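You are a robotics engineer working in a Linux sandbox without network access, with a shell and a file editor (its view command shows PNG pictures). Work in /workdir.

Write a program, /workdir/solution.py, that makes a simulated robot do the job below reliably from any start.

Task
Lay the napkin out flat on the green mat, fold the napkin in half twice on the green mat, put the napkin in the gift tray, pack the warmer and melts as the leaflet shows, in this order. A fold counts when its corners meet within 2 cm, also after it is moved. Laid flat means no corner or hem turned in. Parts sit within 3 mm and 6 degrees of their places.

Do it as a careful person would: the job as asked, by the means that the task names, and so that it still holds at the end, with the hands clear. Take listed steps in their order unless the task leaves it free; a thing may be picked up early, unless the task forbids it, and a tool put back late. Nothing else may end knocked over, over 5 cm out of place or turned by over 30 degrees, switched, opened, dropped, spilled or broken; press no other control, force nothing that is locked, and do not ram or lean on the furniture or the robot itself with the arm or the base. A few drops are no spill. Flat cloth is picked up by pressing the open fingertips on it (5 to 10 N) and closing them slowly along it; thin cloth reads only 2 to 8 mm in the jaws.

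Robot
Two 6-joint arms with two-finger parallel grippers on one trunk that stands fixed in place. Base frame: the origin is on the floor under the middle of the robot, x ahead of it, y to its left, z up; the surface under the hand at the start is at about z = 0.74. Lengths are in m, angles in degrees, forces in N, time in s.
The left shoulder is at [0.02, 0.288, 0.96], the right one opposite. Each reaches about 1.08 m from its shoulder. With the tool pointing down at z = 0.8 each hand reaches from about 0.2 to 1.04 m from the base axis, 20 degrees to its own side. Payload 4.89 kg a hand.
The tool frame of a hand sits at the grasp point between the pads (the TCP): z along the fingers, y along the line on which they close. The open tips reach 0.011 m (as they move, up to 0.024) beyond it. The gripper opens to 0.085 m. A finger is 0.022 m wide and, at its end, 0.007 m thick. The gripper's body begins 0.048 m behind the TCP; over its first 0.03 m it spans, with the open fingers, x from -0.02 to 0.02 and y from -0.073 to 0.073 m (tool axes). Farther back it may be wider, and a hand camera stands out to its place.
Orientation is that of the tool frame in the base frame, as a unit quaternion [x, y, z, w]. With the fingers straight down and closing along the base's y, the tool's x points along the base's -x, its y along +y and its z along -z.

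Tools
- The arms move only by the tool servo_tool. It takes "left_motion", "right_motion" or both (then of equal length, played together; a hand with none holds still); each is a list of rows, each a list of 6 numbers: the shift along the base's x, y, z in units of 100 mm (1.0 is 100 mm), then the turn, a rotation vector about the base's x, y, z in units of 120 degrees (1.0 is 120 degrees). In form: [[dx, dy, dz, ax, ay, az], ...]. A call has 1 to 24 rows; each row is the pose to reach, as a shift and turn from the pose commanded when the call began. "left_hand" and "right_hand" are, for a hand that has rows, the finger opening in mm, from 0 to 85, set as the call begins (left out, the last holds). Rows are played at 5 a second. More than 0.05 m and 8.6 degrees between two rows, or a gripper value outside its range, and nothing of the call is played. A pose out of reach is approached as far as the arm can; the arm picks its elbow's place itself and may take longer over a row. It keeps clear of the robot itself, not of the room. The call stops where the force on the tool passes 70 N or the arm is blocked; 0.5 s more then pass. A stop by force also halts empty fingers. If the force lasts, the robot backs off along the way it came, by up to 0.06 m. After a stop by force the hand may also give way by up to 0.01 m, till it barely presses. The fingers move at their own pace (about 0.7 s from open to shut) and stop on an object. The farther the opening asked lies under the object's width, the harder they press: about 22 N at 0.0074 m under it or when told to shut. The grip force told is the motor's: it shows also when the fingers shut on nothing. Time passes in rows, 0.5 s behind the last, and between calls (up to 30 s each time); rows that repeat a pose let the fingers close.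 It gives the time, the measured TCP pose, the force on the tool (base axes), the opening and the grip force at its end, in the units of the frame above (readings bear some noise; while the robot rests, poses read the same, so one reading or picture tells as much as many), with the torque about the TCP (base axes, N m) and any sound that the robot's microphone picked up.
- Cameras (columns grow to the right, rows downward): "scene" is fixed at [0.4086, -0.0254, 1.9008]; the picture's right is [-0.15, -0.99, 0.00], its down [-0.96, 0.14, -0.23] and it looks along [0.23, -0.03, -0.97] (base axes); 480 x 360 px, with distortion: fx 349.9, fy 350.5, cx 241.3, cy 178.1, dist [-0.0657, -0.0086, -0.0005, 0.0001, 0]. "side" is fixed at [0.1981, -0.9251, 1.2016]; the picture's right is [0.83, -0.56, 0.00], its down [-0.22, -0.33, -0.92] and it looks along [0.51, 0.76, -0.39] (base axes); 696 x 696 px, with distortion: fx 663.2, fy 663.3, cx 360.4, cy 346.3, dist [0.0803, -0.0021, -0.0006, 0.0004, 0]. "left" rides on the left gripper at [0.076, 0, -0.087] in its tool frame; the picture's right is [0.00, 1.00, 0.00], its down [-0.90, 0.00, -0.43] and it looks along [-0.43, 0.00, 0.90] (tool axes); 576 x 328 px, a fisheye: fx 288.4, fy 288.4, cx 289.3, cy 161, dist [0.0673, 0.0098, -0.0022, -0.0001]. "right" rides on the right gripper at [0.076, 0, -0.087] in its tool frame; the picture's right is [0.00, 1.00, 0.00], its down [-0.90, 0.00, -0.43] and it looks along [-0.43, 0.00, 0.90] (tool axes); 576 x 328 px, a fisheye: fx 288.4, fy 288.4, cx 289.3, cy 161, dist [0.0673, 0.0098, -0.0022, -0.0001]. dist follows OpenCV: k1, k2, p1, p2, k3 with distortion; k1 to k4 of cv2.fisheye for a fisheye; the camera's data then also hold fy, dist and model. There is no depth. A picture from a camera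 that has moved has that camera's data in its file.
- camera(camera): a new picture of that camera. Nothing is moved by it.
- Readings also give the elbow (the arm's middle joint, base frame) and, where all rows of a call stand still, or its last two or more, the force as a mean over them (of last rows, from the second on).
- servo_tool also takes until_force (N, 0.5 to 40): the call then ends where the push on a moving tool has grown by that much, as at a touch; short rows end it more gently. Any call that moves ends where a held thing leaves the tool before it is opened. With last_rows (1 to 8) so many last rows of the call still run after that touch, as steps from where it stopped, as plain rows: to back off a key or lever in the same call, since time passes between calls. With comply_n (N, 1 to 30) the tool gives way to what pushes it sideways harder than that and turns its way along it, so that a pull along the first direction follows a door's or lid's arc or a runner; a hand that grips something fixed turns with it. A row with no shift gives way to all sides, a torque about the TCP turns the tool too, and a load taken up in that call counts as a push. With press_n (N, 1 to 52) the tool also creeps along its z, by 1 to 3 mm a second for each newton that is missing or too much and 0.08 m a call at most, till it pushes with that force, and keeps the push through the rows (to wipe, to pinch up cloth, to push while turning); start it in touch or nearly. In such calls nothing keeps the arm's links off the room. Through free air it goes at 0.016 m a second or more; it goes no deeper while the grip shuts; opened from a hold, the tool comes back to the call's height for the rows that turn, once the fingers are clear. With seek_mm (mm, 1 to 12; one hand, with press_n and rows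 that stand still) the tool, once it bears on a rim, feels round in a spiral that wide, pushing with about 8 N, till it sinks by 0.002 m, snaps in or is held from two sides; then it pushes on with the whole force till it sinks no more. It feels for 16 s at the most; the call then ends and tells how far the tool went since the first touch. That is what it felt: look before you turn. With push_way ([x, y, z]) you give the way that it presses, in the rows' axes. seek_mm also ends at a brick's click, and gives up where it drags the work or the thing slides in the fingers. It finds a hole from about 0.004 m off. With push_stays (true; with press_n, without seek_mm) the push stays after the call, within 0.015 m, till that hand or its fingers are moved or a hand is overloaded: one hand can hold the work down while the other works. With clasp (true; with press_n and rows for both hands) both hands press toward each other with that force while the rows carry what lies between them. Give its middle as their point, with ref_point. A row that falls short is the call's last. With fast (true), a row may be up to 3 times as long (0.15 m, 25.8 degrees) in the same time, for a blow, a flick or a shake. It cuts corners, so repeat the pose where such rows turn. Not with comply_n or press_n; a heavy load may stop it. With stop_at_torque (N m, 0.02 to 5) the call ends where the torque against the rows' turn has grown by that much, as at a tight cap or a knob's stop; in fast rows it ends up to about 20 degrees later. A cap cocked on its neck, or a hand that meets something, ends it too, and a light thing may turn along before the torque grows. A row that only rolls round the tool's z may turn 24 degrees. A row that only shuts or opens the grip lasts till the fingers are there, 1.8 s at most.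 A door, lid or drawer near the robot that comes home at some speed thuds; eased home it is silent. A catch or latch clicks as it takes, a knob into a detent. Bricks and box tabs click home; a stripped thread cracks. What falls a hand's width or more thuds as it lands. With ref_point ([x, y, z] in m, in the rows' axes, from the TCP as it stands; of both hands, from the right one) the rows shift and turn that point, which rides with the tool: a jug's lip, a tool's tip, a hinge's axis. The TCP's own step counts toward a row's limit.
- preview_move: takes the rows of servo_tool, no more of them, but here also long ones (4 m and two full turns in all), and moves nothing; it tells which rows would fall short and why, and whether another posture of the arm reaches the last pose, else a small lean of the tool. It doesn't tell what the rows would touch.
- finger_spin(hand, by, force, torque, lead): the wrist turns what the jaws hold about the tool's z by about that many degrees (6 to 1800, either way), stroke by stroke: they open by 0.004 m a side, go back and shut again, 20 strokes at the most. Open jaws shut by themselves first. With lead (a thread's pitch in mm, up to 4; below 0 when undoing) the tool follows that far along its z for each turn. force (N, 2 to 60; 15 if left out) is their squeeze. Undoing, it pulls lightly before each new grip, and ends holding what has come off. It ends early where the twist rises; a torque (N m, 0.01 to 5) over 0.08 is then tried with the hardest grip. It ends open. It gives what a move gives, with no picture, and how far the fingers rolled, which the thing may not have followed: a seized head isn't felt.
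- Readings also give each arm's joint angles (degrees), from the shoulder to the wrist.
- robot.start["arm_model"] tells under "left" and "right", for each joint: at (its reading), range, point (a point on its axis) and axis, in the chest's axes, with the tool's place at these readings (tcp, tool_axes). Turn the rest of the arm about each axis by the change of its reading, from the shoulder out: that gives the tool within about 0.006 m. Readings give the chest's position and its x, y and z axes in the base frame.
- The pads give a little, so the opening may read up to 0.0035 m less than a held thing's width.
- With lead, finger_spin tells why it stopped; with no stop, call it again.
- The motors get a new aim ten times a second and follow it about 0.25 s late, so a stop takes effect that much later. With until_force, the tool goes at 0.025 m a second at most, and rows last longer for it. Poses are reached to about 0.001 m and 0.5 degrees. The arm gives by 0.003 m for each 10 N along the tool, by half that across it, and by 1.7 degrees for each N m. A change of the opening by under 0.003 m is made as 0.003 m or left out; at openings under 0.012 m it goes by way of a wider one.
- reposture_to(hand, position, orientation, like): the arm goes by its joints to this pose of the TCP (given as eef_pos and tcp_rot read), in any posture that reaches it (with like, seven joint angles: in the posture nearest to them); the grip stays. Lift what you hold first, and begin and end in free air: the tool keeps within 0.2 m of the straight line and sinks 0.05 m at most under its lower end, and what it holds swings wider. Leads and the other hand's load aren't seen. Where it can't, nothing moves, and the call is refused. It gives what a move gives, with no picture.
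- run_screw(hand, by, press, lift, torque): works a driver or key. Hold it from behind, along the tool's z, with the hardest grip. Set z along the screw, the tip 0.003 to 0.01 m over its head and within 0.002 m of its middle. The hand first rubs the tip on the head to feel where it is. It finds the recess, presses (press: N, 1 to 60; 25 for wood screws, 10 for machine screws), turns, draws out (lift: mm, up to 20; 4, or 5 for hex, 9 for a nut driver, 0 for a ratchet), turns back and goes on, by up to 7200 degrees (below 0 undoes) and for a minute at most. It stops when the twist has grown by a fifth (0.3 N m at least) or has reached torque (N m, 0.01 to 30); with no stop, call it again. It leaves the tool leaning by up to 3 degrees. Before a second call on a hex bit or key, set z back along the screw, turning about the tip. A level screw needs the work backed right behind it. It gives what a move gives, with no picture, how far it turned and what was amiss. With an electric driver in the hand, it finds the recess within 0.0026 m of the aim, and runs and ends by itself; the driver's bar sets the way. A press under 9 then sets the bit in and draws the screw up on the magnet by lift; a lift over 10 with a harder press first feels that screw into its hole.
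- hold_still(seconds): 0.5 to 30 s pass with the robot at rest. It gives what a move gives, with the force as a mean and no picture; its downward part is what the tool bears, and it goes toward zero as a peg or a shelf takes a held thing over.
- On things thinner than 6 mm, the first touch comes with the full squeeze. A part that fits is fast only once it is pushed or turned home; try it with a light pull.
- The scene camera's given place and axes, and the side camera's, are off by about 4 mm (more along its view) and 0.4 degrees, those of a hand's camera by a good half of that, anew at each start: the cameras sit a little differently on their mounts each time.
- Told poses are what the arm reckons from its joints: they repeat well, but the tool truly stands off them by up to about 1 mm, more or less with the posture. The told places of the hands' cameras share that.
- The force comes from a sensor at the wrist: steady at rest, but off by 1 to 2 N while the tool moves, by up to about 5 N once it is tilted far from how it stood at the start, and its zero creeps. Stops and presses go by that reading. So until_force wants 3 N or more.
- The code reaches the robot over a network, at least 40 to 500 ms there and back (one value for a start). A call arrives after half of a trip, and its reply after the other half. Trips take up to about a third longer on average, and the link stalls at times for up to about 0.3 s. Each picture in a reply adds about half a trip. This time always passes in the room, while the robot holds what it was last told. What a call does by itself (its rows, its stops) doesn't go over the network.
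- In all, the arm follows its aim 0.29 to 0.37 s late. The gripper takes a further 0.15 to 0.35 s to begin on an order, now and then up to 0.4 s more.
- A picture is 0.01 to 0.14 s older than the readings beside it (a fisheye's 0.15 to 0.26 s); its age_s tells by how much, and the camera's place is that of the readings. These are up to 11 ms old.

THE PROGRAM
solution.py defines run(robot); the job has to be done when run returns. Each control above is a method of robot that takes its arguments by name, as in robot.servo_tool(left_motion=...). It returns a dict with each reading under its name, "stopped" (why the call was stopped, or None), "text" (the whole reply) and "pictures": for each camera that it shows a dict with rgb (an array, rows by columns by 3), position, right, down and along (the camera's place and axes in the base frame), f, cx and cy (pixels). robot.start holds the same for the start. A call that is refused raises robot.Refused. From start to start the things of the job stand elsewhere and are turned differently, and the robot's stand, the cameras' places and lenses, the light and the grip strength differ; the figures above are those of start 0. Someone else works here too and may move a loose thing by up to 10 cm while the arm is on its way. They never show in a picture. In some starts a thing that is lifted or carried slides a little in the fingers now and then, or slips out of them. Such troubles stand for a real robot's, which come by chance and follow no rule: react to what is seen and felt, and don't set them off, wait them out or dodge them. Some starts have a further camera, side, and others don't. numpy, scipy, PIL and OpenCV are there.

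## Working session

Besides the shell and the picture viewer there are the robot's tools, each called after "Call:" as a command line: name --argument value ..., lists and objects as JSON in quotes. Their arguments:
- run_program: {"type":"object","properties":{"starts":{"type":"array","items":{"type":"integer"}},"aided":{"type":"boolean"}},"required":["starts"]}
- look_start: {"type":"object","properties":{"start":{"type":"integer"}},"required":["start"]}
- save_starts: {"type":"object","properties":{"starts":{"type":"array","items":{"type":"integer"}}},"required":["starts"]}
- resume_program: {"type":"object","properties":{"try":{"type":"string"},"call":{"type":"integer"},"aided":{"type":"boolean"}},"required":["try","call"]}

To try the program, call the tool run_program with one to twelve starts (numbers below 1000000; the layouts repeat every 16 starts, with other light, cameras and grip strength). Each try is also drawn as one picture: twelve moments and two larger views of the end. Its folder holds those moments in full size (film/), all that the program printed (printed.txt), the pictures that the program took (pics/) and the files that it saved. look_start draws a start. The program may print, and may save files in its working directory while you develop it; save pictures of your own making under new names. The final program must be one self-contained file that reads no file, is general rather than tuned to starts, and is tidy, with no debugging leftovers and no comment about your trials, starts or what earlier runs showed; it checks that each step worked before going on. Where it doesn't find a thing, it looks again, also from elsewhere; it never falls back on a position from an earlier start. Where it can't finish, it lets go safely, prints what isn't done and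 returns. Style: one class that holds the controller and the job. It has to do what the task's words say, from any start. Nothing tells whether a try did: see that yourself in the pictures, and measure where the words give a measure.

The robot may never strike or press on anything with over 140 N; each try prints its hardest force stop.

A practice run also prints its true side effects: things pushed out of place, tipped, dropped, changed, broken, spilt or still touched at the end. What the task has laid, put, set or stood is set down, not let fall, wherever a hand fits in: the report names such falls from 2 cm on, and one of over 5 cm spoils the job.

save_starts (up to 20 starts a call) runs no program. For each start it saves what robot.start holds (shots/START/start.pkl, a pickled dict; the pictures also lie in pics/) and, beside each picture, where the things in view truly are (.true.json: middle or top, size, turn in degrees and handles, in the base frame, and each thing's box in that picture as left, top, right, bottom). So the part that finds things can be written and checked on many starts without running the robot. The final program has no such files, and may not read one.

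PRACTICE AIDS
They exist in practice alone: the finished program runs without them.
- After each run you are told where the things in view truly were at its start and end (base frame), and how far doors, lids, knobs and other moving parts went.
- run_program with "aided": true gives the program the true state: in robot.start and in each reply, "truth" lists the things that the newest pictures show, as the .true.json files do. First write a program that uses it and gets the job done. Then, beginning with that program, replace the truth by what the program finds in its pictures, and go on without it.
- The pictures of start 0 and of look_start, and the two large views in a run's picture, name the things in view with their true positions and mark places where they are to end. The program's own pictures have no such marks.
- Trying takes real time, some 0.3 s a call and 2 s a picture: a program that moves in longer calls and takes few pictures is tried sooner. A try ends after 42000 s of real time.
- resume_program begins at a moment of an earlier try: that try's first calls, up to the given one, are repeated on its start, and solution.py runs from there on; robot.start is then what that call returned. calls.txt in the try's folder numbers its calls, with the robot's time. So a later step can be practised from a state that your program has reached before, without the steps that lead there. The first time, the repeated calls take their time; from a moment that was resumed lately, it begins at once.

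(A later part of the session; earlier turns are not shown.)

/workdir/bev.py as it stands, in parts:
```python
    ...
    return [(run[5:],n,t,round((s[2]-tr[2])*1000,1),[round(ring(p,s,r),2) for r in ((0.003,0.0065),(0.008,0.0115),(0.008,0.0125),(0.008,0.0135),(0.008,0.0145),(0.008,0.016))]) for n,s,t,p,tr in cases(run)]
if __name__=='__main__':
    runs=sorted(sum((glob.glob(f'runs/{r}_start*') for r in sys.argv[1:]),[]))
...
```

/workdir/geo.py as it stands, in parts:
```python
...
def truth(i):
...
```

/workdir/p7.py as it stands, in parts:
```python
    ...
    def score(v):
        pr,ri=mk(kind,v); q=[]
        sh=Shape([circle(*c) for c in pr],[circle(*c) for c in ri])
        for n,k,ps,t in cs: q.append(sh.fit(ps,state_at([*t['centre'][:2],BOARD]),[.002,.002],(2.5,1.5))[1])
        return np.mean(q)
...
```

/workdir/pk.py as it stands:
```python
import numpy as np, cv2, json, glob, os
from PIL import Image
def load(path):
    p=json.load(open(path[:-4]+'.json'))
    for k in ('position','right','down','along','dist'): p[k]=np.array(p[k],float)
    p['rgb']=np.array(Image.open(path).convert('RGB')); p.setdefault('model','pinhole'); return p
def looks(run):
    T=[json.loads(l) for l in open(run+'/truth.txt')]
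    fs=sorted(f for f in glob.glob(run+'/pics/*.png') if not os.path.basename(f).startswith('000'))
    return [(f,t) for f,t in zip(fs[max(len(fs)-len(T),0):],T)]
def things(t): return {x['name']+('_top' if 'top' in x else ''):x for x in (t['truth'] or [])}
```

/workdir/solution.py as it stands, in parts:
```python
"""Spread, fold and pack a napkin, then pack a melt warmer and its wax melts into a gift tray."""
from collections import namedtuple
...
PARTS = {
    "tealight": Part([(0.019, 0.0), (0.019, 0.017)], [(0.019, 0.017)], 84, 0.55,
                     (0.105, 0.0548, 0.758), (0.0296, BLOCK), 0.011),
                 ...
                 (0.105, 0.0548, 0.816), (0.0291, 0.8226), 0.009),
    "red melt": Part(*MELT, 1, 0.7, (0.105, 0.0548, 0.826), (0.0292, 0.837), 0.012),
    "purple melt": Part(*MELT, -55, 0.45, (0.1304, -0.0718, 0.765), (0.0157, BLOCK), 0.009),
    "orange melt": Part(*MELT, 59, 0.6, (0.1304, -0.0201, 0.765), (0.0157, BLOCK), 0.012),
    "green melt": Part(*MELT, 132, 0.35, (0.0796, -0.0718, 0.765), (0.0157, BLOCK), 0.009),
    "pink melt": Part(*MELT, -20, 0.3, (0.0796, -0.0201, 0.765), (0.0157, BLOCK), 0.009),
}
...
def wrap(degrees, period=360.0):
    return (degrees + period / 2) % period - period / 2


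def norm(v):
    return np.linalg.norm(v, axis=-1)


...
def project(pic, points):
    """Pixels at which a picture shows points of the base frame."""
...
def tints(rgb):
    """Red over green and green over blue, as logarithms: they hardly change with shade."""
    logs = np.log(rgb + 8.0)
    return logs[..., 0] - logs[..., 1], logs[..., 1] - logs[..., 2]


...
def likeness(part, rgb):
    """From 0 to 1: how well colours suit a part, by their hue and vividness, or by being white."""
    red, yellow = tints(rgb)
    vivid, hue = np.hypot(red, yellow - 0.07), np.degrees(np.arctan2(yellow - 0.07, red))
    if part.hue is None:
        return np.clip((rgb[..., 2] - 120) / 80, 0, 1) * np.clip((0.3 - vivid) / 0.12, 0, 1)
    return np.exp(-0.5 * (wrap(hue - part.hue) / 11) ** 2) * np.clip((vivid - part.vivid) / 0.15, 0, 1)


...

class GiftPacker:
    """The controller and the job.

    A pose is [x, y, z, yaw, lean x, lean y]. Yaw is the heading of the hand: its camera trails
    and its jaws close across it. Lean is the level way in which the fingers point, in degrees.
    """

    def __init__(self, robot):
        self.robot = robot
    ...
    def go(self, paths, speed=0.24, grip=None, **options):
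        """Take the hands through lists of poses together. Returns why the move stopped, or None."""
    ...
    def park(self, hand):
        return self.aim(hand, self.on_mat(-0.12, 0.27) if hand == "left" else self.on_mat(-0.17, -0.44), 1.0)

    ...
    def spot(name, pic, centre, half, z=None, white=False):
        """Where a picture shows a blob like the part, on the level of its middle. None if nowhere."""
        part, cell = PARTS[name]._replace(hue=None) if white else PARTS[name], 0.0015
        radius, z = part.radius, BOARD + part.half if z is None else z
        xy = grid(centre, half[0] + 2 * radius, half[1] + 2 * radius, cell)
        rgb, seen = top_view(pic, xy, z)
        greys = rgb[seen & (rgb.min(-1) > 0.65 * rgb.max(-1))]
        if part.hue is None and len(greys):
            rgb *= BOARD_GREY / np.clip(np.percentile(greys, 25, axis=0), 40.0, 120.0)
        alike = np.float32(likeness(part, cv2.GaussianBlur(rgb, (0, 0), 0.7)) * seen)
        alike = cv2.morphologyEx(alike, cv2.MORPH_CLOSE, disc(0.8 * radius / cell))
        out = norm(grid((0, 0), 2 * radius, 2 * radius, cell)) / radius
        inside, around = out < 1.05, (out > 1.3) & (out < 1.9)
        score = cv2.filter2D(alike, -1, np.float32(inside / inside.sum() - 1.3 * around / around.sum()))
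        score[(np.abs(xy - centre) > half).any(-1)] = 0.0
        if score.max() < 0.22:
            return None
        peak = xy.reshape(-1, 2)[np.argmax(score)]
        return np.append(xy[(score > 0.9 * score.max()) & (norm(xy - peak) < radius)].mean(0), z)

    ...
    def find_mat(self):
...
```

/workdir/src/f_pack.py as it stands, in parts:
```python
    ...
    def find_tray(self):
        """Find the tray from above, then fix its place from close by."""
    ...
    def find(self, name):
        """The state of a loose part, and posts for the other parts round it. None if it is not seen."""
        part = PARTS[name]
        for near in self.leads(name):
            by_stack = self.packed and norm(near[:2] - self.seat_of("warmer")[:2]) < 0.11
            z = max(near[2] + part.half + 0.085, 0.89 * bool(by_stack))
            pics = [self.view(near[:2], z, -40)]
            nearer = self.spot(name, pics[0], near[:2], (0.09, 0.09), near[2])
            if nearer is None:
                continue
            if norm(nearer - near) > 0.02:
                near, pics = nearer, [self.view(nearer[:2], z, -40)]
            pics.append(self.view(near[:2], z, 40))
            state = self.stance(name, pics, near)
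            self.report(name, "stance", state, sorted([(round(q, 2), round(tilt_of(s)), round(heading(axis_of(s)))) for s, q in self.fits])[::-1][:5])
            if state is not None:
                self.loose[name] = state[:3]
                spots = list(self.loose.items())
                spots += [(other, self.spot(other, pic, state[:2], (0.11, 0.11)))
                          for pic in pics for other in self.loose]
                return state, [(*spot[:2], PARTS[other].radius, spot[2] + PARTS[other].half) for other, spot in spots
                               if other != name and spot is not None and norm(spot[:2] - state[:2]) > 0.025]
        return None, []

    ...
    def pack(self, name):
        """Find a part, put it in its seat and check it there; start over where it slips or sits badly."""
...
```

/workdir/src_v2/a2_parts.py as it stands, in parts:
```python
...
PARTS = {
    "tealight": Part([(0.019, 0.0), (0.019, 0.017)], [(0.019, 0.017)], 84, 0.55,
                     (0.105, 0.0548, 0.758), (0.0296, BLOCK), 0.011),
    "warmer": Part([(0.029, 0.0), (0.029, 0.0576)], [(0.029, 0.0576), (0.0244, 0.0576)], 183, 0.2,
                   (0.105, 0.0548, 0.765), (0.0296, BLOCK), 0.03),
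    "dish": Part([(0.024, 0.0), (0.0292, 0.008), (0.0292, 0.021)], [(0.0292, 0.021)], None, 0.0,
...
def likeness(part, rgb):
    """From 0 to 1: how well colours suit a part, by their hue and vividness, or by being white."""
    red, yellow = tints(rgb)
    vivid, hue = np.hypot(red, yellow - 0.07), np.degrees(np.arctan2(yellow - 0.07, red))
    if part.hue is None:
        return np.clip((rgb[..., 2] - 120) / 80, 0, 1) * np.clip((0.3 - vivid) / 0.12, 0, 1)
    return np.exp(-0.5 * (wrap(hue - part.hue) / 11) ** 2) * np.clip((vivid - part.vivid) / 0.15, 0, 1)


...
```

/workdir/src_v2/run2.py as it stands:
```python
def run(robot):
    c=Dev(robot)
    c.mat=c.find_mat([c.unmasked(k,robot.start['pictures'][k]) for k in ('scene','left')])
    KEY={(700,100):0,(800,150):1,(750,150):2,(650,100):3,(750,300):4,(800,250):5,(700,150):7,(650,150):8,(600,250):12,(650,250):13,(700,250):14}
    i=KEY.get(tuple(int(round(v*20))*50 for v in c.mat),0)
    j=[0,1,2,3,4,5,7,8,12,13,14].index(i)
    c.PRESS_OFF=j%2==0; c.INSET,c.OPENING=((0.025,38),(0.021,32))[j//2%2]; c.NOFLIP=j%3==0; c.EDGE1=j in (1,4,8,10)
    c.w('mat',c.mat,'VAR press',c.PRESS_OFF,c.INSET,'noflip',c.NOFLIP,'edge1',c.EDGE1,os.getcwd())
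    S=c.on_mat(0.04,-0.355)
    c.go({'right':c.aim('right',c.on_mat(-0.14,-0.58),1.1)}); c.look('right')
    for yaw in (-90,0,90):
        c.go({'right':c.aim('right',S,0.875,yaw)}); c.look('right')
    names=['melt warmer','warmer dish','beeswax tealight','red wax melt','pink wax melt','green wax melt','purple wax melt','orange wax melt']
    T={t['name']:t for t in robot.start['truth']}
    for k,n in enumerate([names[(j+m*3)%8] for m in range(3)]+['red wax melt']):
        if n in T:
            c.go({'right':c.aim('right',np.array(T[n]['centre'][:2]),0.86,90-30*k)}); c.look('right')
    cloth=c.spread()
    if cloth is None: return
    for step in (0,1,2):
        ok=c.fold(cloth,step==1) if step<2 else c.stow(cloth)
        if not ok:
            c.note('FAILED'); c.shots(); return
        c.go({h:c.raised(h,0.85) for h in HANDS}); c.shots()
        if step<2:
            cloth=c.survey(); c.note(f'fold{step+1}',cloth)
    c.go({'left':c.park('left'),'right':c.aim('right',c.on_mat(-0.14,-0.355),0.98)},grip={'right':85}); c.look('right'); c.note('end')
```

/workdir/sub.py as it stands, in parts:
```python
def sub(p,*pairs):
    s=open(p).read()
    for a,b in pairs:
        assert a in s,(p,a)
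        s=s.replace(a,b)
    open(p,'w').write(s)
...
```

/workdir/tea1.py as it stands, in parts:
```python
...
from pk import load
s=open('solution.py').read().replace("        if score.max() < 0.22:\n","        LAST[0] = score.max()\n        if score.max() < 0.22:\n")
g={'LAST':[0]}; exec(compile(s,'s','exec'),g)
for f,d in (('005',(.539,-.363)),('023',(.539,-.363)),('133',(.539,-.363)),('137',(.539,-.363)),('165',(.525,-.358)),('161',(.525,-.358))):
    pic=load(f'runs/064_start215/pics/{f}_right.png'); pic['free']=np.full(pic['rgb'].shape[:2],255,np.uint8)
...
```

```bash
cd /workdir; cat > tea2.py <<'P'
import numpy as np,glob,json,cv2,os
from multiprocessing import Pool
from pk import load
def mk(ch):
    s=open('solution.py').read().replace("        if score.max() < 0.22:\n","        LAST[0] = score.max()\n        if score.max() < 0.22:\n")
    if ch: s=s.replace("np.clip((vivid - part.vivid) / 0.15, 0, 1)","np.clip((vivid - part.vivid * np.interp(rgb.max(-1), [235, 250], [1.0, %s])) / 0.15, 0, 1)"%ch)
    g={'LAST':[0]}; exec(compile(s,'s','exec'),g); return g
G=[mk(0),mk(0.55)]
NM={'tealight':'beeswax tealight','orange melt':'orange wax melt','pink melt':'pink wax melt','red melt':'red wax melt','green melt':'green wax melt','purple melt':'purple wax melt','warmer':'melt warmer'}
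def one(d):
    try: L=[json.loads(l) for l in open(d+'/truth.txt')]
    except Exception: return ''
    f=sorted(glob.glob(d+'/pics/00[1-9]_right.png'))
    if not f: return ''
    T={t['name']:t.get('centre') or t.get('middle') for t in L[1]['truth'] if t.get('centre') or t.get('middle')}
    if 'gift tray' not in T: return ''
    pic=load(f[0]); pic['free']=np.full(pic['rgb'].shape[:2],255,np.uint8); o=d[5:]
    for n in NM:
        if NM[n] not in T: continue
        o+=' '+n[:3]
        for g in G:
            r=g['GiftPacker'].spot(n,pic,np.array(T['gift tray'][:2])+(0,-.25),(0.26,0.42))
            o+=' %.2f%s'%(g['LAST'][0],'-' if r is None else ('!' if np.linalg.norm(r[:2]-T[NM[n]][:2])>.02 else ' '))
    return o
if __name__=='__main__':
    ds=sorted(glob.glob('runs/06[134]_start*')+glob.glob('runs/05[0-9]_start*'))
    with Pool(4) as p: print('\n'.join(x for x in p.map(one,ds) if x))
P
timeout 200 python3 tea2.py | tail -70
```

```text
053_start101 tea 0.46  0.72  ora 0.79  0.88  pin 0.94  0.95  red 0.97  0.97  gre 1.00  1.00  pur 0.97  0.97  war 0.83  0.83 
053_start102 tea 0.64  0.76  ora 0.71  0.78  pin 0.72  0.72  red 0.94  0.94  gre 0.75  0.75  pur 0.90  0.91  war 0.70  0.70 
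053_start103 tea 0.21- 0.21- ora 0.32  0.32  pin 0.64  0.64  red 0.94  0.94  gre 0.96  0.96  pur 0.92  0.92  war 0.77  0.77 
053_start104 tea 0.60  0.75  ora 0.94  0.94  pin 0.95  0.95  red 0.95  0.95  gre 0.99  0.99  pur 0.97  0.97  war 0.79  0.79 
053_start105 tea 0.69  0.72  ora 0.88  0.89  pin 0.98  0.98  red 1.00  1.00  gre 0.93  0.93  pur 0.96  0.96  war 0.77  0.77 
053_start106 tea 0.66  0.68  ora 0.92  0.92  pin 0.96  0.96  red 0.99  0.99  gre 0.99  0.99  pur 0.95  0.95  war 0.77  0.77 
053_start107 tea 0.67  0.67  ora 0.94  0.94  pin 0.97  0.97  red 0.93  0.93  gre 0.94  0.94  pur 0.94  0.94  war 0.82  0.82 
053_start108 tea 0.76  0.80  ora 0.93  0.93  pin 0.95  0.95  red 0.94  0.94  gre 0.83  0.83  pur 0.85  0.85  war 0.76  0.76 
053_start109 tea 0.49  0.49  ora 0.81  0.81  pin 0.95  0.95  red 0.98  0.98  gre 0.98  0.98  pur 0.95  0.95  war 0.79  0.79 
053_start110 tea 0.45  0.56  ora 0.95  0.95  pin 0.98  0.98  red 0.98  0.98  gre 0.96  0.96  pur 0.93  0.93  war 0.84  0.84 
053_start111 tea 0.65  0.77  ora 0.92  0.92  pin 0.96  0.96  red 0.97  0.97  gre 0.98  0.98  pur 0.93  0.93  war 0.78  0.78 
053_start112 tea 0.64  0.64  ora 0.94  0.94  pin 0.77  0.77  red 0.94  0.94  gre 0.97  0.97  pur 0.96  0.96  war 0.90  0.90 
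056_start113 tea 0.62  0.73  ora 0.93  0.93  pin 0.82  0.87  red 0.84  0.85  gre 0.95  0.95  pur 0.92  0.92  war 0.80  0.80 
056_start114 tea 0.61  0.61  ora 0.82  0.82  pin 0.92  0.92  red 0.95  0.95  gre 0.53  0.53  pur 0.73  0.73  war 0.73  0.73 
056_start115 tea 0.57  0.59  ora 0.88  0.88  pin 0.96  0.96  red 0.98  0.98  gre 0.99  0.99  pur 0.97  0.97  war 0.79  0.79 
056_start116 tea 0.65  0.67  ora 0.90  0.93  pin 0.93  0.93  red 0.97  0.97  gre 0.96  0.96  pur 0.97  0.97  war 0.75  0.75 
056_start117 tea 0.17- 0.17- ora 0.92  0.92  pin 0.95  0.95  red 0.98  0.98  gre 0.99  0.99  pur 0.99  0.99  war 0.84  0.84 
056_start118 tea 0.34  0.64  ora 0.41  0.59  pin 0.63  0.63  red 0.90  0.90  gre 0.65  0.65  pur 0.79  0.79  war 0.71  0.71 
056_start119 tea 0.67  0.67  ora 0.98  0.98  pin 0.95  0.95  red 0.95  0.95  gre 0.99  0.99  pur 0.94  0.94  war 0.74  0.74 
056_start120 tea 0.56  0.73  ora 0.82  0.85  pin 0.96  0.96  red 0.89  0.89  gre 0.89  0.89  pur 0.89  0.89  war 0.79  0.79 
056_start121 tea 0.43  0.69  ora 0.92  0.92  pin 0.92  0.92  red 0.97  0.97  gre 0.91  0.91  pur 0.97  0.97  war 0.78  0.78 
056_start122 tea 0.64  0.66  ora 0.91  0.91  pin 0.86  0.86  red 0.93  0.93  gre 0.74  0.74  pur 0.91  0.91  war 0.74  0.74 
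056_start123 tea 0.63  0.67  ora 0.84  0.88  pin 0.73  0.73  red 0.87  0.87  gre 0.82  0.82  pur 0.79  0.79  war 0.75  0.75 
056_start124 tea 0.29  0.67  ora 0.74  0.81  pin 0.27! 0.55  red 0.93  0.93  gre 0.90  0.90  pur 0.93  0.93  war 0.80  0.80 
057_start103 tea 0.24  0.24  ora 0.38  0.38  pin 0.61  0.61  red 0.94  0.94  gre 0.97  0.97  pur 0.95  0.95  war 0.77  0.77 
057_start105 tea 0.69  0.69  ora 0.89  0.90  pin 0.98  0.98  red 1.00  1.00  gre 0.93  0.93  pur 0.96  0.96  war 0.77  0.77 
057_start113 tea 0.63  0.73  ora 0.93  0.93  pin 0.81  0.87  red 0.85  0.85  gre 0.96  0.96  pur 0.92  0.92  war 0.79  0.79 
057_start114 tea 0.61  0.61  ora 0.82  0.82  pin 0.92  0.92  red 0.95  0.95  gre 0.53  0.53  pur 0.74  0.74  war 0.71  0.71 
057_start115 tea 0.56  0.58  ora 0.89  0.89  pin 0.97  0.97  red 0.98  0.98  gre 0.98  0.98  pur 0.98  0.98  war 0.79  0.79 
057_start116 tea 0.65  0.68  ora 0.92  0.94  pin 0.94  0.94  red 0.97  0.97  gre 0.96  0.96  pur 0.97  0.97  war 0.76  0.76 
057_start118 tea 0.34  0.35  ora 0.45  0.46  pin 0.64  0.64  red 0.90  0.90  gre 0.64  0.64  pur 0.79  0.79  war 0.71  0.71 
057_start119 tea 0.67  0.67  ora 0.98  0.98  pin 0.94  0.94  red 0.95  0.95  gre 0.99  0.99  pur 0.95  0.95  war 0.74  0.74 
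057_start120 tea 0.55  0.72  ora 0.82  0.87  pin 0.95  0.95  red 0.89  0.89  gre 0.89  0.89  pur 0.88  0.88  war 0.79  0.79 
057_start121 tea 0.42  0.69  ora 0.93  0.93  pin 0.92  0.92  red 0.97  0.97  gre 0.92  0.92  pur 0.97  0.97  war 0.78  0.78 
057_start122 tea 0.64  0.66  ora 0.91  0.91  pin 0.86  0.86  red 0.93  0.93  gre 0.74  0.74  pur 0.91  0.91  war 0.74  0.74 
057_start123 tea 0.63  0.67  ora 0.84  0.88  pin 0.73  0.73  red 0.87  0.87  gre 0.82  0.82  pur 0.79  0.79  war 0.75  0.75 
061_start113 tea 0.63  0.73  ora 0.93  0.93  pin 0.81  0.87  red 0.85  0.85  gre 0.96  0.96  pur 0.92  0.92  war 0.79  0.79 
061_start114 tea 0.61  0.61  ora 0.82  0.82  pin 0.92  0.92  red 0.95  0.95  gre 0.54  0.54  pur 0.73  0.73  war 0.73  0.73 
061_start115 tea 0.57  0.59  ora 0.90  0.90  pin 0.97  0.97  red 0.98  0.98  gre 0.98  0.98  pur 0.98  0.98  war 0.79  0.79 
061_start116 tea 0.65  0.68  ora 0.92  0.94  pin 0.94  0.94  red 0.97  0.97  gre 0.96  0.96  pur 0.97  0.97  war 0.76  0.76 
061_start117 tea 0.19- 0.19- ora 0.90  0.90  pin 0.95  0.95  red 0.98  0.98  gre 0.98  0.98  pur 0.99  0.99  war 0.84  0.84 
061_start118 tea 0.35  0.36  ora 0.46  0.47  pin 0.64  0.64  red 0.91  0.91  gre 0.65  0.65  pur 0.79  0.79  war 0.73  0.73 
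061_start119 tea 0.67  0.67  ora 0.98  0.98  pin 0.95  0.95  red 0.95  0.95  gre 0.99  0.99  pur 0.94  0.94  war 0.74  0.74 
061_start120 tea 0.55  0.72  ora 0.82  0.87  pin 0.95  0.95  red 0.89  0.89  gre 0.89  0.89  pur 0.88  0.88  war 0.79  0.79 
061_start121 tea 0.41  0.69  ora 0.94  0.94  pin 0.92  0.92  red 0.97  0.97  gre 0.93  0.93  pur 0.97  0.97  war 0.78  0.78 
061_start122 tea 0.64  0.66  ora 0.91  0.91  pin 0.86  0.86  red 0.93  0.93  gre 0.74  0.74  pur 0.91  0.91  war 0.74  0.74 
061_start123 tea 0.63  0.67  ora 0.82  0.88  pin 0.74  0.74  red 0.87  0.87  gre 0.83  0.83  pur 0.79  0.79  war 0.74  0.74 
061_start124 tea 0.29  0.67  ora 0.74  0.81  pin 0.27! 0.55  red 0.93  0.93  gre 0.90  0.90  pur 0.93  0.93  war 0.80  0.80 
063_start201 tea 0.55  0.68  ora 0.83  0.88  pin 0.97  0.97  red 0.99  0.99  gre 0.94  0.94  pur 0.98  0.98  war 0.80  0.80 
063_start202 tea 0.69  0.76  ora 0.95  0.95  pin 0.95  0.95  red 0.97  0.97  gre 0.99  0.99  pur 0.94  0.94  war 0.76  0.76 
063_start203 tea 0.56  0.56  ora 0.88  0.88  pin 0.91  0.91  red 0.90  0.90  gre 0.91  0.91  pur 0.89  0.89  war 0.80  0.80 
063_start204 tea 0.76  0.77  ora 0.93  0.93  pin 0.96  0.96  red 0.98  0.98  gre 0.99  0.99  pur 0.95  0.95  war 0.79  0.79 
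063_start205 tea 0.61  0.69  ora 0.92  0.92  pin 0.97  0.97  red 0.98  0.98  gre 0.99  0.99  pur 0.95  0.95  war 0.76  0.76 
063_start206 tea 0.29  0.72  ora 0.91  0.91  pin 0.97  0.97  red 0.97  0.97  gre 0.96  0.96  pur 0.99  0.99  war 0.84  0.84 
063_start207 tea 0.69  0.69  ora 0.91  0.91  pin 0.96  0.96  red 0.98  0.98  gre 0.97  0.97  pur 0.96  0.96  war 0.79  0.79 
063_start208 tea 0.65  0.75  ora 0.71  0.81  pin 0.85  0.91  red 0.93  0.93  gre 0.91  0.91  pur 0.86  0.86  war 0.77  0.77 
063_start209 tea 0.57  0.57  ora 0.92  0.92  pin 0.92  0.92  red 0.90  0.90  gre 0.80  0.80  pur 0.89  0.89  war 0.77  0.77 
063_start210 tea 0.60  0.60  ora 0.93  0.93  pin 0.86  0.86  red 0.95  0.95  gre 0.62  0.62  pur 0.94  0.94  war 0.82  0.82 
063_start211 tea 0.56  0.57  ora 0.90  0.90  pin 0.97  0.97  red 0.96  0.96  gre 0.97  0.97  pur 0.98  0.98  war 0.75  0.75 
063_start212 tea 0.67  0.69  ora 0.87  0.91  pin 0.96  0.96  red 0.98  0.98  gre 0.97  0.97  pur 0.98  0.98  war 0.75  0.75 
064_start213 tea 0.39  0.65  ora 0.70  0.73  pin 0.78  0.90  red 0.99  0.99  gre 1.00  1.00  pur 0.96  0.96  war 0.83  0.83 
064_start214 tea 0.68  0.75  ora 0.73  0.77  pin 0.61  0.61  red 0.88  0.88  gre 0.57  0.57  pur 0.69  0.69  war 0.71  0.71 
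064_start215 tea 0.20- 0.63  ora 0.69  0.76  pin 0.53  0.75  red 0.88  0.88  gre 0.95  0.95  pur 0.85  0.85  war 0.76  0.76 
064_start216 tea 0.69  0.73  ora 0.97  0.97  pin 0.99  0.99  red 0.89  0.89  gre 0.87  0.87  pur 0.79  0.79  war 0.77  0.77 
064_start217 tea 0.24! 0.60  ora 0.42  0.55  pin 0.79  0.83  red 0.94  0.94  gre 0.88  0.88  pur 0.77  0.78  war 0.76  0.76 
064_start218 tea 0.63  0.63  ora 0.93  0.93  pin 0.81  0.81  red 0.97  0.97  gre 0.80  0.80  pur 0.88  0.88  war 0.73  0.73 
064_start219 tea 0.61  0.65  ora 0.92  0.92  pin 0.96  0.96  red 0.93  0.93  gre 0.97  0.97  pur 0.93  0.93  war 0.79  0.79 
064_start220 tea 0.79  0.79  ora 0.90  0.90  pin 0.94  0.94  red 0.97  0.97  gre 0.98  0.98  pur 0.94  0.94  war 0.81  0.81 
```

View /workdir/runs/064_start215/pics/005_right.png

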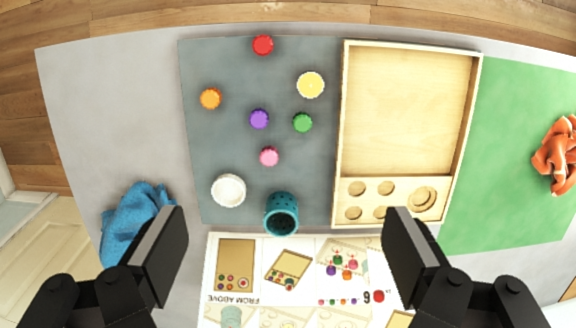

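```bash
cd /workdir; python3 - <<'P'
from sub import sub
sub('src/a2_parts.py','''    return np.exp(-0.5 * (wrap(hue - part.hue) / 11) ** 2) * np.clip((vivid - part.vivid) / 0.15, 0, 1)''','''    glare = np.interp(rgb.max(-1), [235, 250], [1.0, 0.55])
    return np.exp(-0.5 * (wrap(hue - part.hue) / 11) ** 2) * np.clip((vivid - glare * part.vivid) / 0.15, 0, 1)''')
sub('src/f_pack.py','''                          for pic in pics for other in self.loose]''','''                          for pic in pics for other in PARTS if other not in self.packed]''')
P
./mk.sh final; cat > tea3.py <<'P'
import numpy as np,glob,json,cv2
from pk import load
import solution as S
ims=[]
for d in ('053_start103','056_start117','057_start118','053_start109'):
    L=[json.loads(l) for l in open(f'runs/{d}/truth.txt')]
    T={t['name']:t.get('centre') or t.get('middle') for t in L[1]['truth'] if t.get('centre') or t.get('middle')}
    for f in sorted(glob.glob(f'runs/{d}/pics/0[0-2]?_right.png'))[1:]:
        pic=load(f); c=np.array(T['beeswax tealight']); px=S.project(pic,np.array([[c[0]+.007,c[1],.770]]))[0]
        if not(20<px[0]<556 and 20<px[1]<308): continue
        rgb=np.float32(pic['rgb'][int(px[1]),int(px[0])]); red,yel=S.tints(rgb[None,None])
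        pic['free']=np.full(pic['rgb'].shape[:2],255,np.uint8)
        print(d,f[-13:],c,rgb,np.hypot(red,yel-.07).ravel().round(2),np.degrees(np.arctan2(yel-.07,red)).ravel().round(),S.GiftPacker.spot('tealight',pic,c[:2],(.06,.06)) is not None)
    ims.append(cv2.imread(sorted(glob.glob(f'runs/{d}/pics/00[1-9]_right.png'))[0]))
cv2.imwrite('tea3.png',np.vstack([np.hstack(ims[:2]),np.hstack(ims[2:])]))
P
python3 tea3.py
```

```text
053_start103 005_right.png [ 0.539 -0.363  0.764] [221. 203. 100.] [0.61] [82.] False
053_start103 013_right.png [ 0.539 -0.363  0.764] [194. 149.  55.] [0.88] [73.] True
056_start117 004_right.png [ 0.638 -0.277  0.764] [229. 211. 102.] [0.62] [83.] False
056_start117 012_right.png [ 0.638 -0.277  0.764] [223. 194.  71.] [0.88] [81.] True
057_start118 005_right.png [ 0.588 -0.227  0.764] [233. 213.  99.] [0.66] [82.] True
057_start118 012_right.png [ 0.588 -0.227  0.764] [234. 185.  57.] [1.04] [77.] True
053_start109 005_right.png [ 0.489 -0.277  0.764] [234. 176.  52.] [1.09] [75.] True
053_start109 012_right.png [ 0.489 -0.277  0.764] [203. 139.  41.] [1.09] [71.] TrueTraceback (most recent call last):
  File "<stdin>", line 2, in <module>
  File "/workdir/sub.py", line 3, in sub
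    for a,b in pairs:
        ^^^
ValueError: too many values to unpack (expected 2)
```

View /workdir/tea3.png

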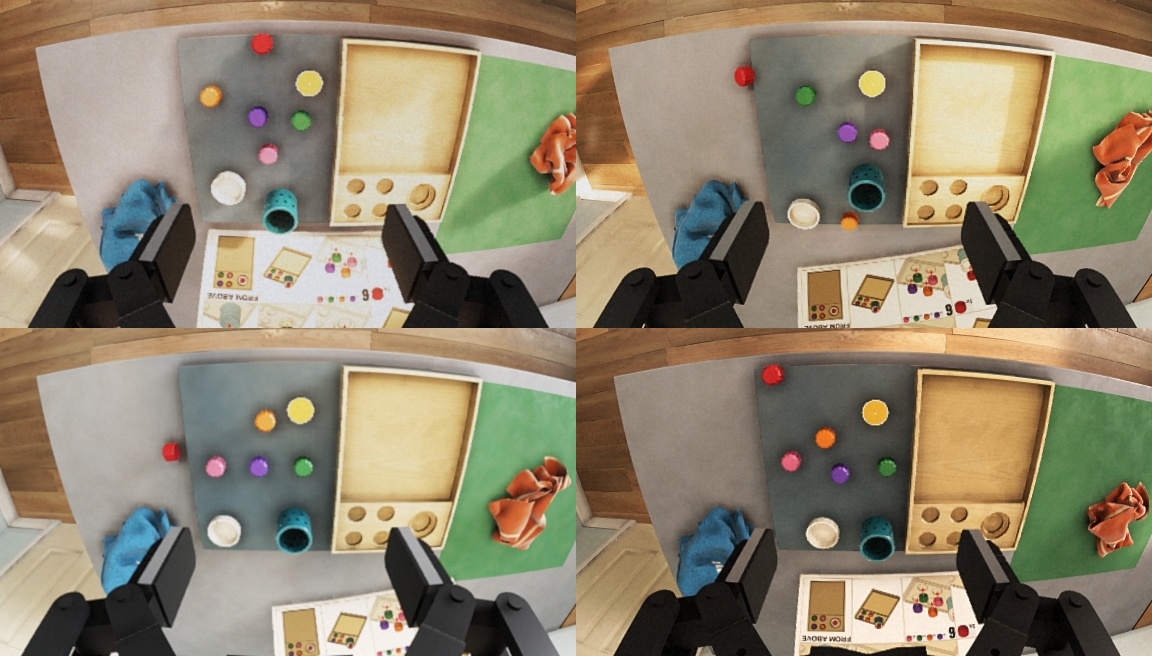

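```bash
cd /workdir; sed -i 's/\[235, 250\]/[200, 235]/; s/G=\[mk(0),mk(0.55)\]/G=[mk(0),mk(0.6)]/' tea2.py; sed -i "s#glob.glob('runs/06\[134\]_start\*')+glob.glob('runs/05\[0-9\]_start\*')#glob.glob('runs/06[134]_start*')+glob.glob('runs/053_start*')#" tea2.py; timeout 200 python3 tea2.py | cut -c1-100; cat sub.py
```

```text
053_start101 tea 0.46  0.73  ora 0.79  0.91  pin 0.94  0.95  red 0.97  0.97  gre 1.00  1.00  pur 0.9
053_start102 tea 0.64  0.77  ora 0.71  0.83  pin 0.72  0.72  red 0.94  0.94  gre 0.75  0.76  pur 0.9
053_start103 tea 0.21- 0.56  ora 0.32  0.73  pin 0.64  0.78  red 0.94  0.94  gre 0.96  0.96  pur 0.9
053_start104 tea 0.60  0.75  ora 0.94  0.95  pin 0.95  0.95  red 0.95  0.95  gre 0.99  0.99  pur 0.9
053_start105 tea 0.69  0.77  ora 0.88  0.91  pin 0.98  0.98  red 1.00  1.00  gre 0.93  0.93  pur 0.9
053_start106 tea 0.66  0.73  ora 0.92  0.92  pin 0.96  0.96  red 0.99  0.99  gre 0.99  0.99  pur 0.9
053_start107 tea 0.67  0.75  ora 0.94  0.94  pin 0.97  0.97  red 0.93  0.93  gre 0.94  0.94  pur 0.9
053_start108 tea 0.76  0.85  ora 0.93  0.93  pin 0.95  0.95  red 0.94  0.94  gre 0.83  0.83  pur 0.8
053_start109 tea 0.49  0.52  ora 0.81  0.81  pin 0.95  0.95  red 0.98  0.98  gre 0.98  0.98  pur 0.9
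053_start110 tea 0.45  0.69  ora 0.95  0.95  pin 0.98  0.98  red 0.98  0.98  gre 0.96  0.96  pur 0.9
053_start111 tea 0.65  0.78  ora 0.92  0.92  pin 0.96  0.96  red 0.97  0.97  gre 0.98  0.98  pur 0.9
053_start112 tea 0.64  0.68  ora 0.94  0.94  pin 0.77  0.77  red 0.94  0.94  gre 0.97  0.97  pur 0.9
061_start113 tea 0.63  0.77  ora 0.93  0.94  pin 0.81  0.88  red 0.85  0.88  gre 0.96  0.96  pur 0.9
061_start114 tea 0.61  0.62  ora 0.82  0.83  pin 0.92  0.92  red 0.95  0.95  gre 0.54  0.54  pur 0.7
061_start115 tea 0.57  0.63  ora 0.90  0.90  pin 0.97  0.97  red 0.98  0.98  gre 0.98  0.98  pur 0.9
061_start116 tea 0.65  0.71  ora 0.92  0.94  pin 0.94  0.94  red 0.97  0.97  gre 0.96  0.96  pur 0.9
061_start117 tea 0.19- 0.65  ora 0.90  0.93  pin 0.95  0.97  red 0.98  0.98  gre 0.98  0.98  pur 0.9
061_start118 tea 0.35  0.67  ora 0.46  0.68  pin 0.64  0.64  red 0.91  0.91  gre 0.65  0.65  pur 0.7
061_start119 tea 0.67  0.72  ora 0.98  0.98  pin 0.95  0.95  red 0.95  0.95  gre 0.99  0.99  pur 0.9
061_start120 tea 0.55  0.72  ora 0.82  0.91  pin 0.95  0.95  red 0.89  0.89  gre 0.89  0.89  pur 0.8
061_start121 tea 0.41  0.70  ora 0.94  0.94  pin 0.92  0.92  red 0.97  0.97  gre 0.93  0.93  pur 0.9
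061_start122 tea 0.64  0.73  ora 0.91  0.91  pin 0.86  0.86  red 0.93  0.93  gre 0.74  0.74  pur 0.9
061_start123 tea 0.63  0.76  ora 0.82  0.91  pin 0.74  0.74  red 0.87  0.88  gre 0.83  0.83  pur 0.7
061_start124 tea 0.29  0.67  ora 0.74  0.90  pin 0.27! 0.56  red 0.93  0.93  gre 0.90  0.90  pur 0.9
063_start201 tea 0.55  0.70  ora 0.83  0.90  pin 0.97  0.97  red 0.99  0.99  gre 0.94  0.94  pur 0.9
063_start202 tea 0.69  0.79  ora 0.95  0.95  pin 0.95  0.95  red 0.97  0.97  gre 0.99  0.99  pur 0.9
063_start203 tea 0.56  0.58  ora 0.88  0.88  pin 0.91  0.91  red 0.90  0.90  gre 0.91  0.91  pur 0.8
063_start204 tea 0.76  0.81  ora 0.93  0.93  pin 0.96  0.97  red 0.98  0.98  gre 0.99  0.99  pur 0.9
063_start205 tea 0.61  0.74  ora 0.92  0.92  pin 0.97  0.97  red 0.98  0.98  gre 0.99  0.99  pur 0.9
063_start206 tea 0.29  0.70  ora 0.91  0.91  pin 0.97  0.97  red 0.97  0.97  gre 0.96  0.96  pur 0.9
063_start207 tea 0.69  0.75  ora 0.91  0.93  pin 0.96  0.96  red 0.98  0.98  gre 0.97  0.97  pur 0.9
063_start208 tea 0.65  0.76  ora 0.71  0.90  pin 0.85  0.93  red 0.93  0.93  gre 0.91  0.91  pur 0.8
063_start209 tea 0.57  0.62  ora 0.92  0.92  pin 0.92  0.92  red 0.90  0.90  gre 0.80  0.80  pur 0.8
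063_start210 tea 0.60  0.60  ora 0.93  0.93  pin 0.86  0.86  red 0.95  0.95  gre 0.62  0.62  pur 0.9
063_start211 tea 0.56  0.63  ora 0.90  0.91  pin 0.97  0.97  red 0.96  0.96  gre 0.97  0.97  pur 0.9
063_start212 tea 0.67  0.75  ora 0.87  0.92  pin 0.96  0.96  red 0.98  0.98  gre 0.97  0.97  pur 0.9
064_start213 tea 0.39  0.72  ora 0.70  0.81  pin 0.78  0.94  red 0.99  0.99  gre 1.00  1.00  pur 0.9
064_start214 tea 0.68  0.79  ora 0.73  0.85  pin 0.61  0.61  red 0.88  0.88  gre 0.57  0.57  pur 0.6
064_start215 tea 0.20- 0.60  ora 0.69  0.83  pin 0.53  0.78  red 0.88  0.89  gre 0.95  0.95  pur 0.8
064_start216 tea 0.69  0.77  ora 0.97  0.97  pin 0.99  0.99  red 0.89  0.90  gre 0.87  0.87  pur 0.7
064_start217 tea 0.24! 0.59  ora 0.42  0.65  pin 0.79  0.89  red 0.94  0.94  gre 0.88  0.88  pur 0.7
064_start218 tea 0.63  0.73  ora 0.93  0.93  pin 0.81  0.81  red 0.97  0.97  gre 0.80  0.80  pur 0.8
064_start219 tea 0.61  0.70  ora 0.92  0.92  pin 0.96  0.96  red 0.93  0.93  gre 0.97  0.97  pur 0.9
064_start220 tea 0.79  0.83  ora 0.90  0.90  pin 0.94  0.94  red 0.97  0.97  gre 0.98  0.98  pur 0.9
def sub(p,*pairs):
    s=open(p).read()
    for a,b in pairs:
        assert a in s,(p,a)
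        s=s.replace(a,b)
    open(p,'w').write(s)
def between(p,a,b,new):
    s=open(p).read(); i=s.index(a); j=s.index(b,i) if b else len(s)
    open(p,'w').write(s[:i]+new+s[j:])
```

```bash
cd /workdir; python3 - <<'P'
from sub import sub
sub('src/a2_parts.py',('''    return np.exp(-0.5 * (wrap(hue - part.hue) / 11) ** 2) * np.clip((vivid - part.vivid) / 0.15, 0, 1)''','''    least = part.vivid * np.interp(rgb.max(-1), [200, 235], [1.0, 0.6])
    return np.exp(-0.5 * (wrap(hue - part.hue) / 11) ** 2) * np.clip((vivid - least) / 0.15, 0, 1)'''),
('''"""From 0 to 1: how well colours suit a part, by their hue and vividness, or by being white."""''','''"""From 0 to 1: how well colours suit a part, by their hue and vividness (less in glare), or by being white."""'''))
sub('src/f_pack.py',('''                          for pic in pics for other in self.loose]''','''                          for pic in pics for other in PARTS if other not in self.packed]'''))
P
cat > src/run44.py <<'P'
def run(robot):
    c=Dev(robot); c.fits=[]; c.CAP=200
    try:
        c.find_mat(); c.go({"left": c.park("left")}); c.find_tray()
        for name in list(PARTS)[:2]:
            if not c.pack(name): print('failed',name); break
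    except TimeoutError: print('cap')
    raise SystemError('parts-only experiment')
P
./mk.sh final; python3 lint.py | head -2; cp solution.py final_v4.py; rm -rf src_v4; cp -r src src_v4; ./mk.sh run44
```

```text
undefined attrs {'profile'}
1674 lines; >120: 0 max 120
```

Call:
run_program --starts '[215,217]' --aided true

```text
start 215: the program crashed; ended at 127 s after 81 calls; force stops 0; side effects: none; picture: runs/065_start215/film.png
truly, at the start (base frame, m): napkin middle [0.651, 0.195, 0.762], its own corners [[0.554, 0.209, 0.753], [0.63, 0.126, 0.741], [0.599, 0.167, 0.77], [0.681, 0.287, 0.742]], 19% lying open; green mat top [0.698, 0.148, 0.74], turned -90.0 degrees; gift tray top [0.585, -0.207, 0.758], turned -90.0 degrees; beeswax tealight middle [0.539, -0.363, 0.764], turned -86.0 degrees; melt warmer middle [0.755, -0.407, 0.781], turned -123.0 degrees; warmer dish middle [0.719, -0.497, 0.762], turned -90.0 degrees; pink wax melt middle [0.655, -0.426, 0.762], turned -83.0 degrees; green wax melt middle [0.598, -0.374, 0.762], turned 23.0 degrees; orange wax melt middle [0.559, -0.512, 0.762], turned -90.0 degrees; purple wax melt middle [0.592, -0.44, 0.762], turned -55.0 degrees; red wax melt middle [0.482, -0.431, 0.762], turned 47.0 degrees; gift board middle [0.636, -0.322, 0.746], turned -90.0 degrees; gift tray middle [0.632, -0.207, 0.765], turned -90.0 degrees; gift leaflet middle [0.928, -0.344, 0.873], turned -91.0 degrees
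truly, at the end (base frame, m): napkin middle [0.651, 0.195, 0.762], its own corners [[0.554, 0.209, 0.753], [0.63, 0.126, 0.741], [0.599, 0.167, 0.77], [0.681, 0.287, 0.742]], 19% lying open; green mat top [0.698, 0.148, 0.74], turned -90.0 degrees; gift tray top [0.585, -0.207, 0.758], turned -90.0 degrees; beeswax tealight middle [0.737, -0.151, 0.77], turned -61.0 degrees; melt warmer middle [0.737, -0.151, 0.794], turned -124.0 degrees; warmer dish middle [0.719, -0.497, 0.762], turned -90.0 degrees; pink wax melt middle [0.655, -0.426, 0.762], turned -83.0 degrees; green wax melt middle [0.598, -0.374, 0.762], turned 23.0 degrees; orange wax melt middle [0.559, -0.512, 0.762], turned -90.0 degrees; purple wax melt middle [0.592, -0.44, 0.762], turned -55.0 degrees; red wax melt middle [0.482, -0.431, 0.762], turned 47.0 degrees; gift tray middle [0.632, -0.207, 0.765], turned -90.0 degrees; gift board middle [0.636, -0.322, 0.746], turned -90.0 degrees; gift leaflet middle [0.928, -0.344, 0.873], turned -91.0 degrees
Traceback (most recent call last):
  File "solution.py", line 1847, in run
    raise SystemError('parts-only experiment')
SystemError: parts-only experiment

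start 217: the program crashed; ended at 97 s after 64 calls; force stops 0; side effects: none; picture: runs/065_start217/film.png
truly, at the start (base frame, m): napkin middle [0.748, 0.209, 0.764], its own corners [[0.652, 0.206, 0.741], [0.734, 0.134, 0.741], [0.696, 0.156, 0.769], [0.799, 0.336, 0.741]], 19% lying open; green mat top [0.798, 0.248, 0.74], turned -90.0 degrees; gift tray top [0.685, -0.107, 0.758], turned -90.0 degrees; beeswax tealight middle [0.638, -0.277, 0.764], turned -90.0 degrees; melt warmer middle [0.846, -0.275, 0.781], turned -178.0 degrees; warmer dish middle [0.794, -0.404, 0.762], turned 107.0 degrees; pink wax melt middle [0.723, -0.251, 0.762], turned 107.0 degrees; green wax melt middle [0.884, -0.372, 0.762], turned 4.0 degrees; orange wax melt middle [0.764, -0.299, 0.762], turned -89.0 degrees; purple wax melt middle [0.678, -0.355, 0.762], turned -94.0 degrees; red wax melt middle [0.589, -0.447, 0.762], turned 141.0 degrees; gift tray middle [0.732, -0.107, 0.765], turned -90.0 degrees; gift board middle [0.736, -0.222, 0.746], turned -90.0 degrees
truly, at the end (base frame, m): napkin middle [0.748, 0.209, 0.764], its own corners [[0.652, 0.206, 0.741], [0.734, 0.134, 0.741], [0.696, 0.156, 0.769], [0.799, 0.336, 0.741]], 19% lying open; green mat top [0.798, 0.248, 0.74], turned -90.0 degrees; gift tray top [0.685, -0.107, 0.758], turned -90.0 degrees; beeswax tealight middle [0.837, -0.052, 0.77], turned -90.0 degrees; melt warmer middle [0.837, -0.052, 0.794], turned -178.0 degrees; warmer dish middle [0.794, -0.404, 0.762], turned 107.0 degrees; pink wax melt middle [0.723, -0.251, 0.762], turned 107.0 degrees; green wax melt middle [0.884, -0.372, 0.762], turned 4.0 degrees; orange wax melt middle [0.764, -0.299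, 0.762], turned -89.0 degrees; purple wax melt middle [0.678, -0.355, 0.762], turned -94.0 degrees; red wax melt middle [0.589, -0.447, 0.762], turned 141.0 degrees; gift tray middle [0.732, -0.107, 0.765], turned -90.0 degrees; gift board middle [0.736, -0.222, 0.746], turned -90.0 degrees; gift leaflet middle [1.075, -0.206, 0.873], turned -84.0 degrees
Traceback (most recent call last):
  File "solution.py", line 1847, in run
    raise SystemError('parts-only experiment')
SystemError: parts-only experiment
```

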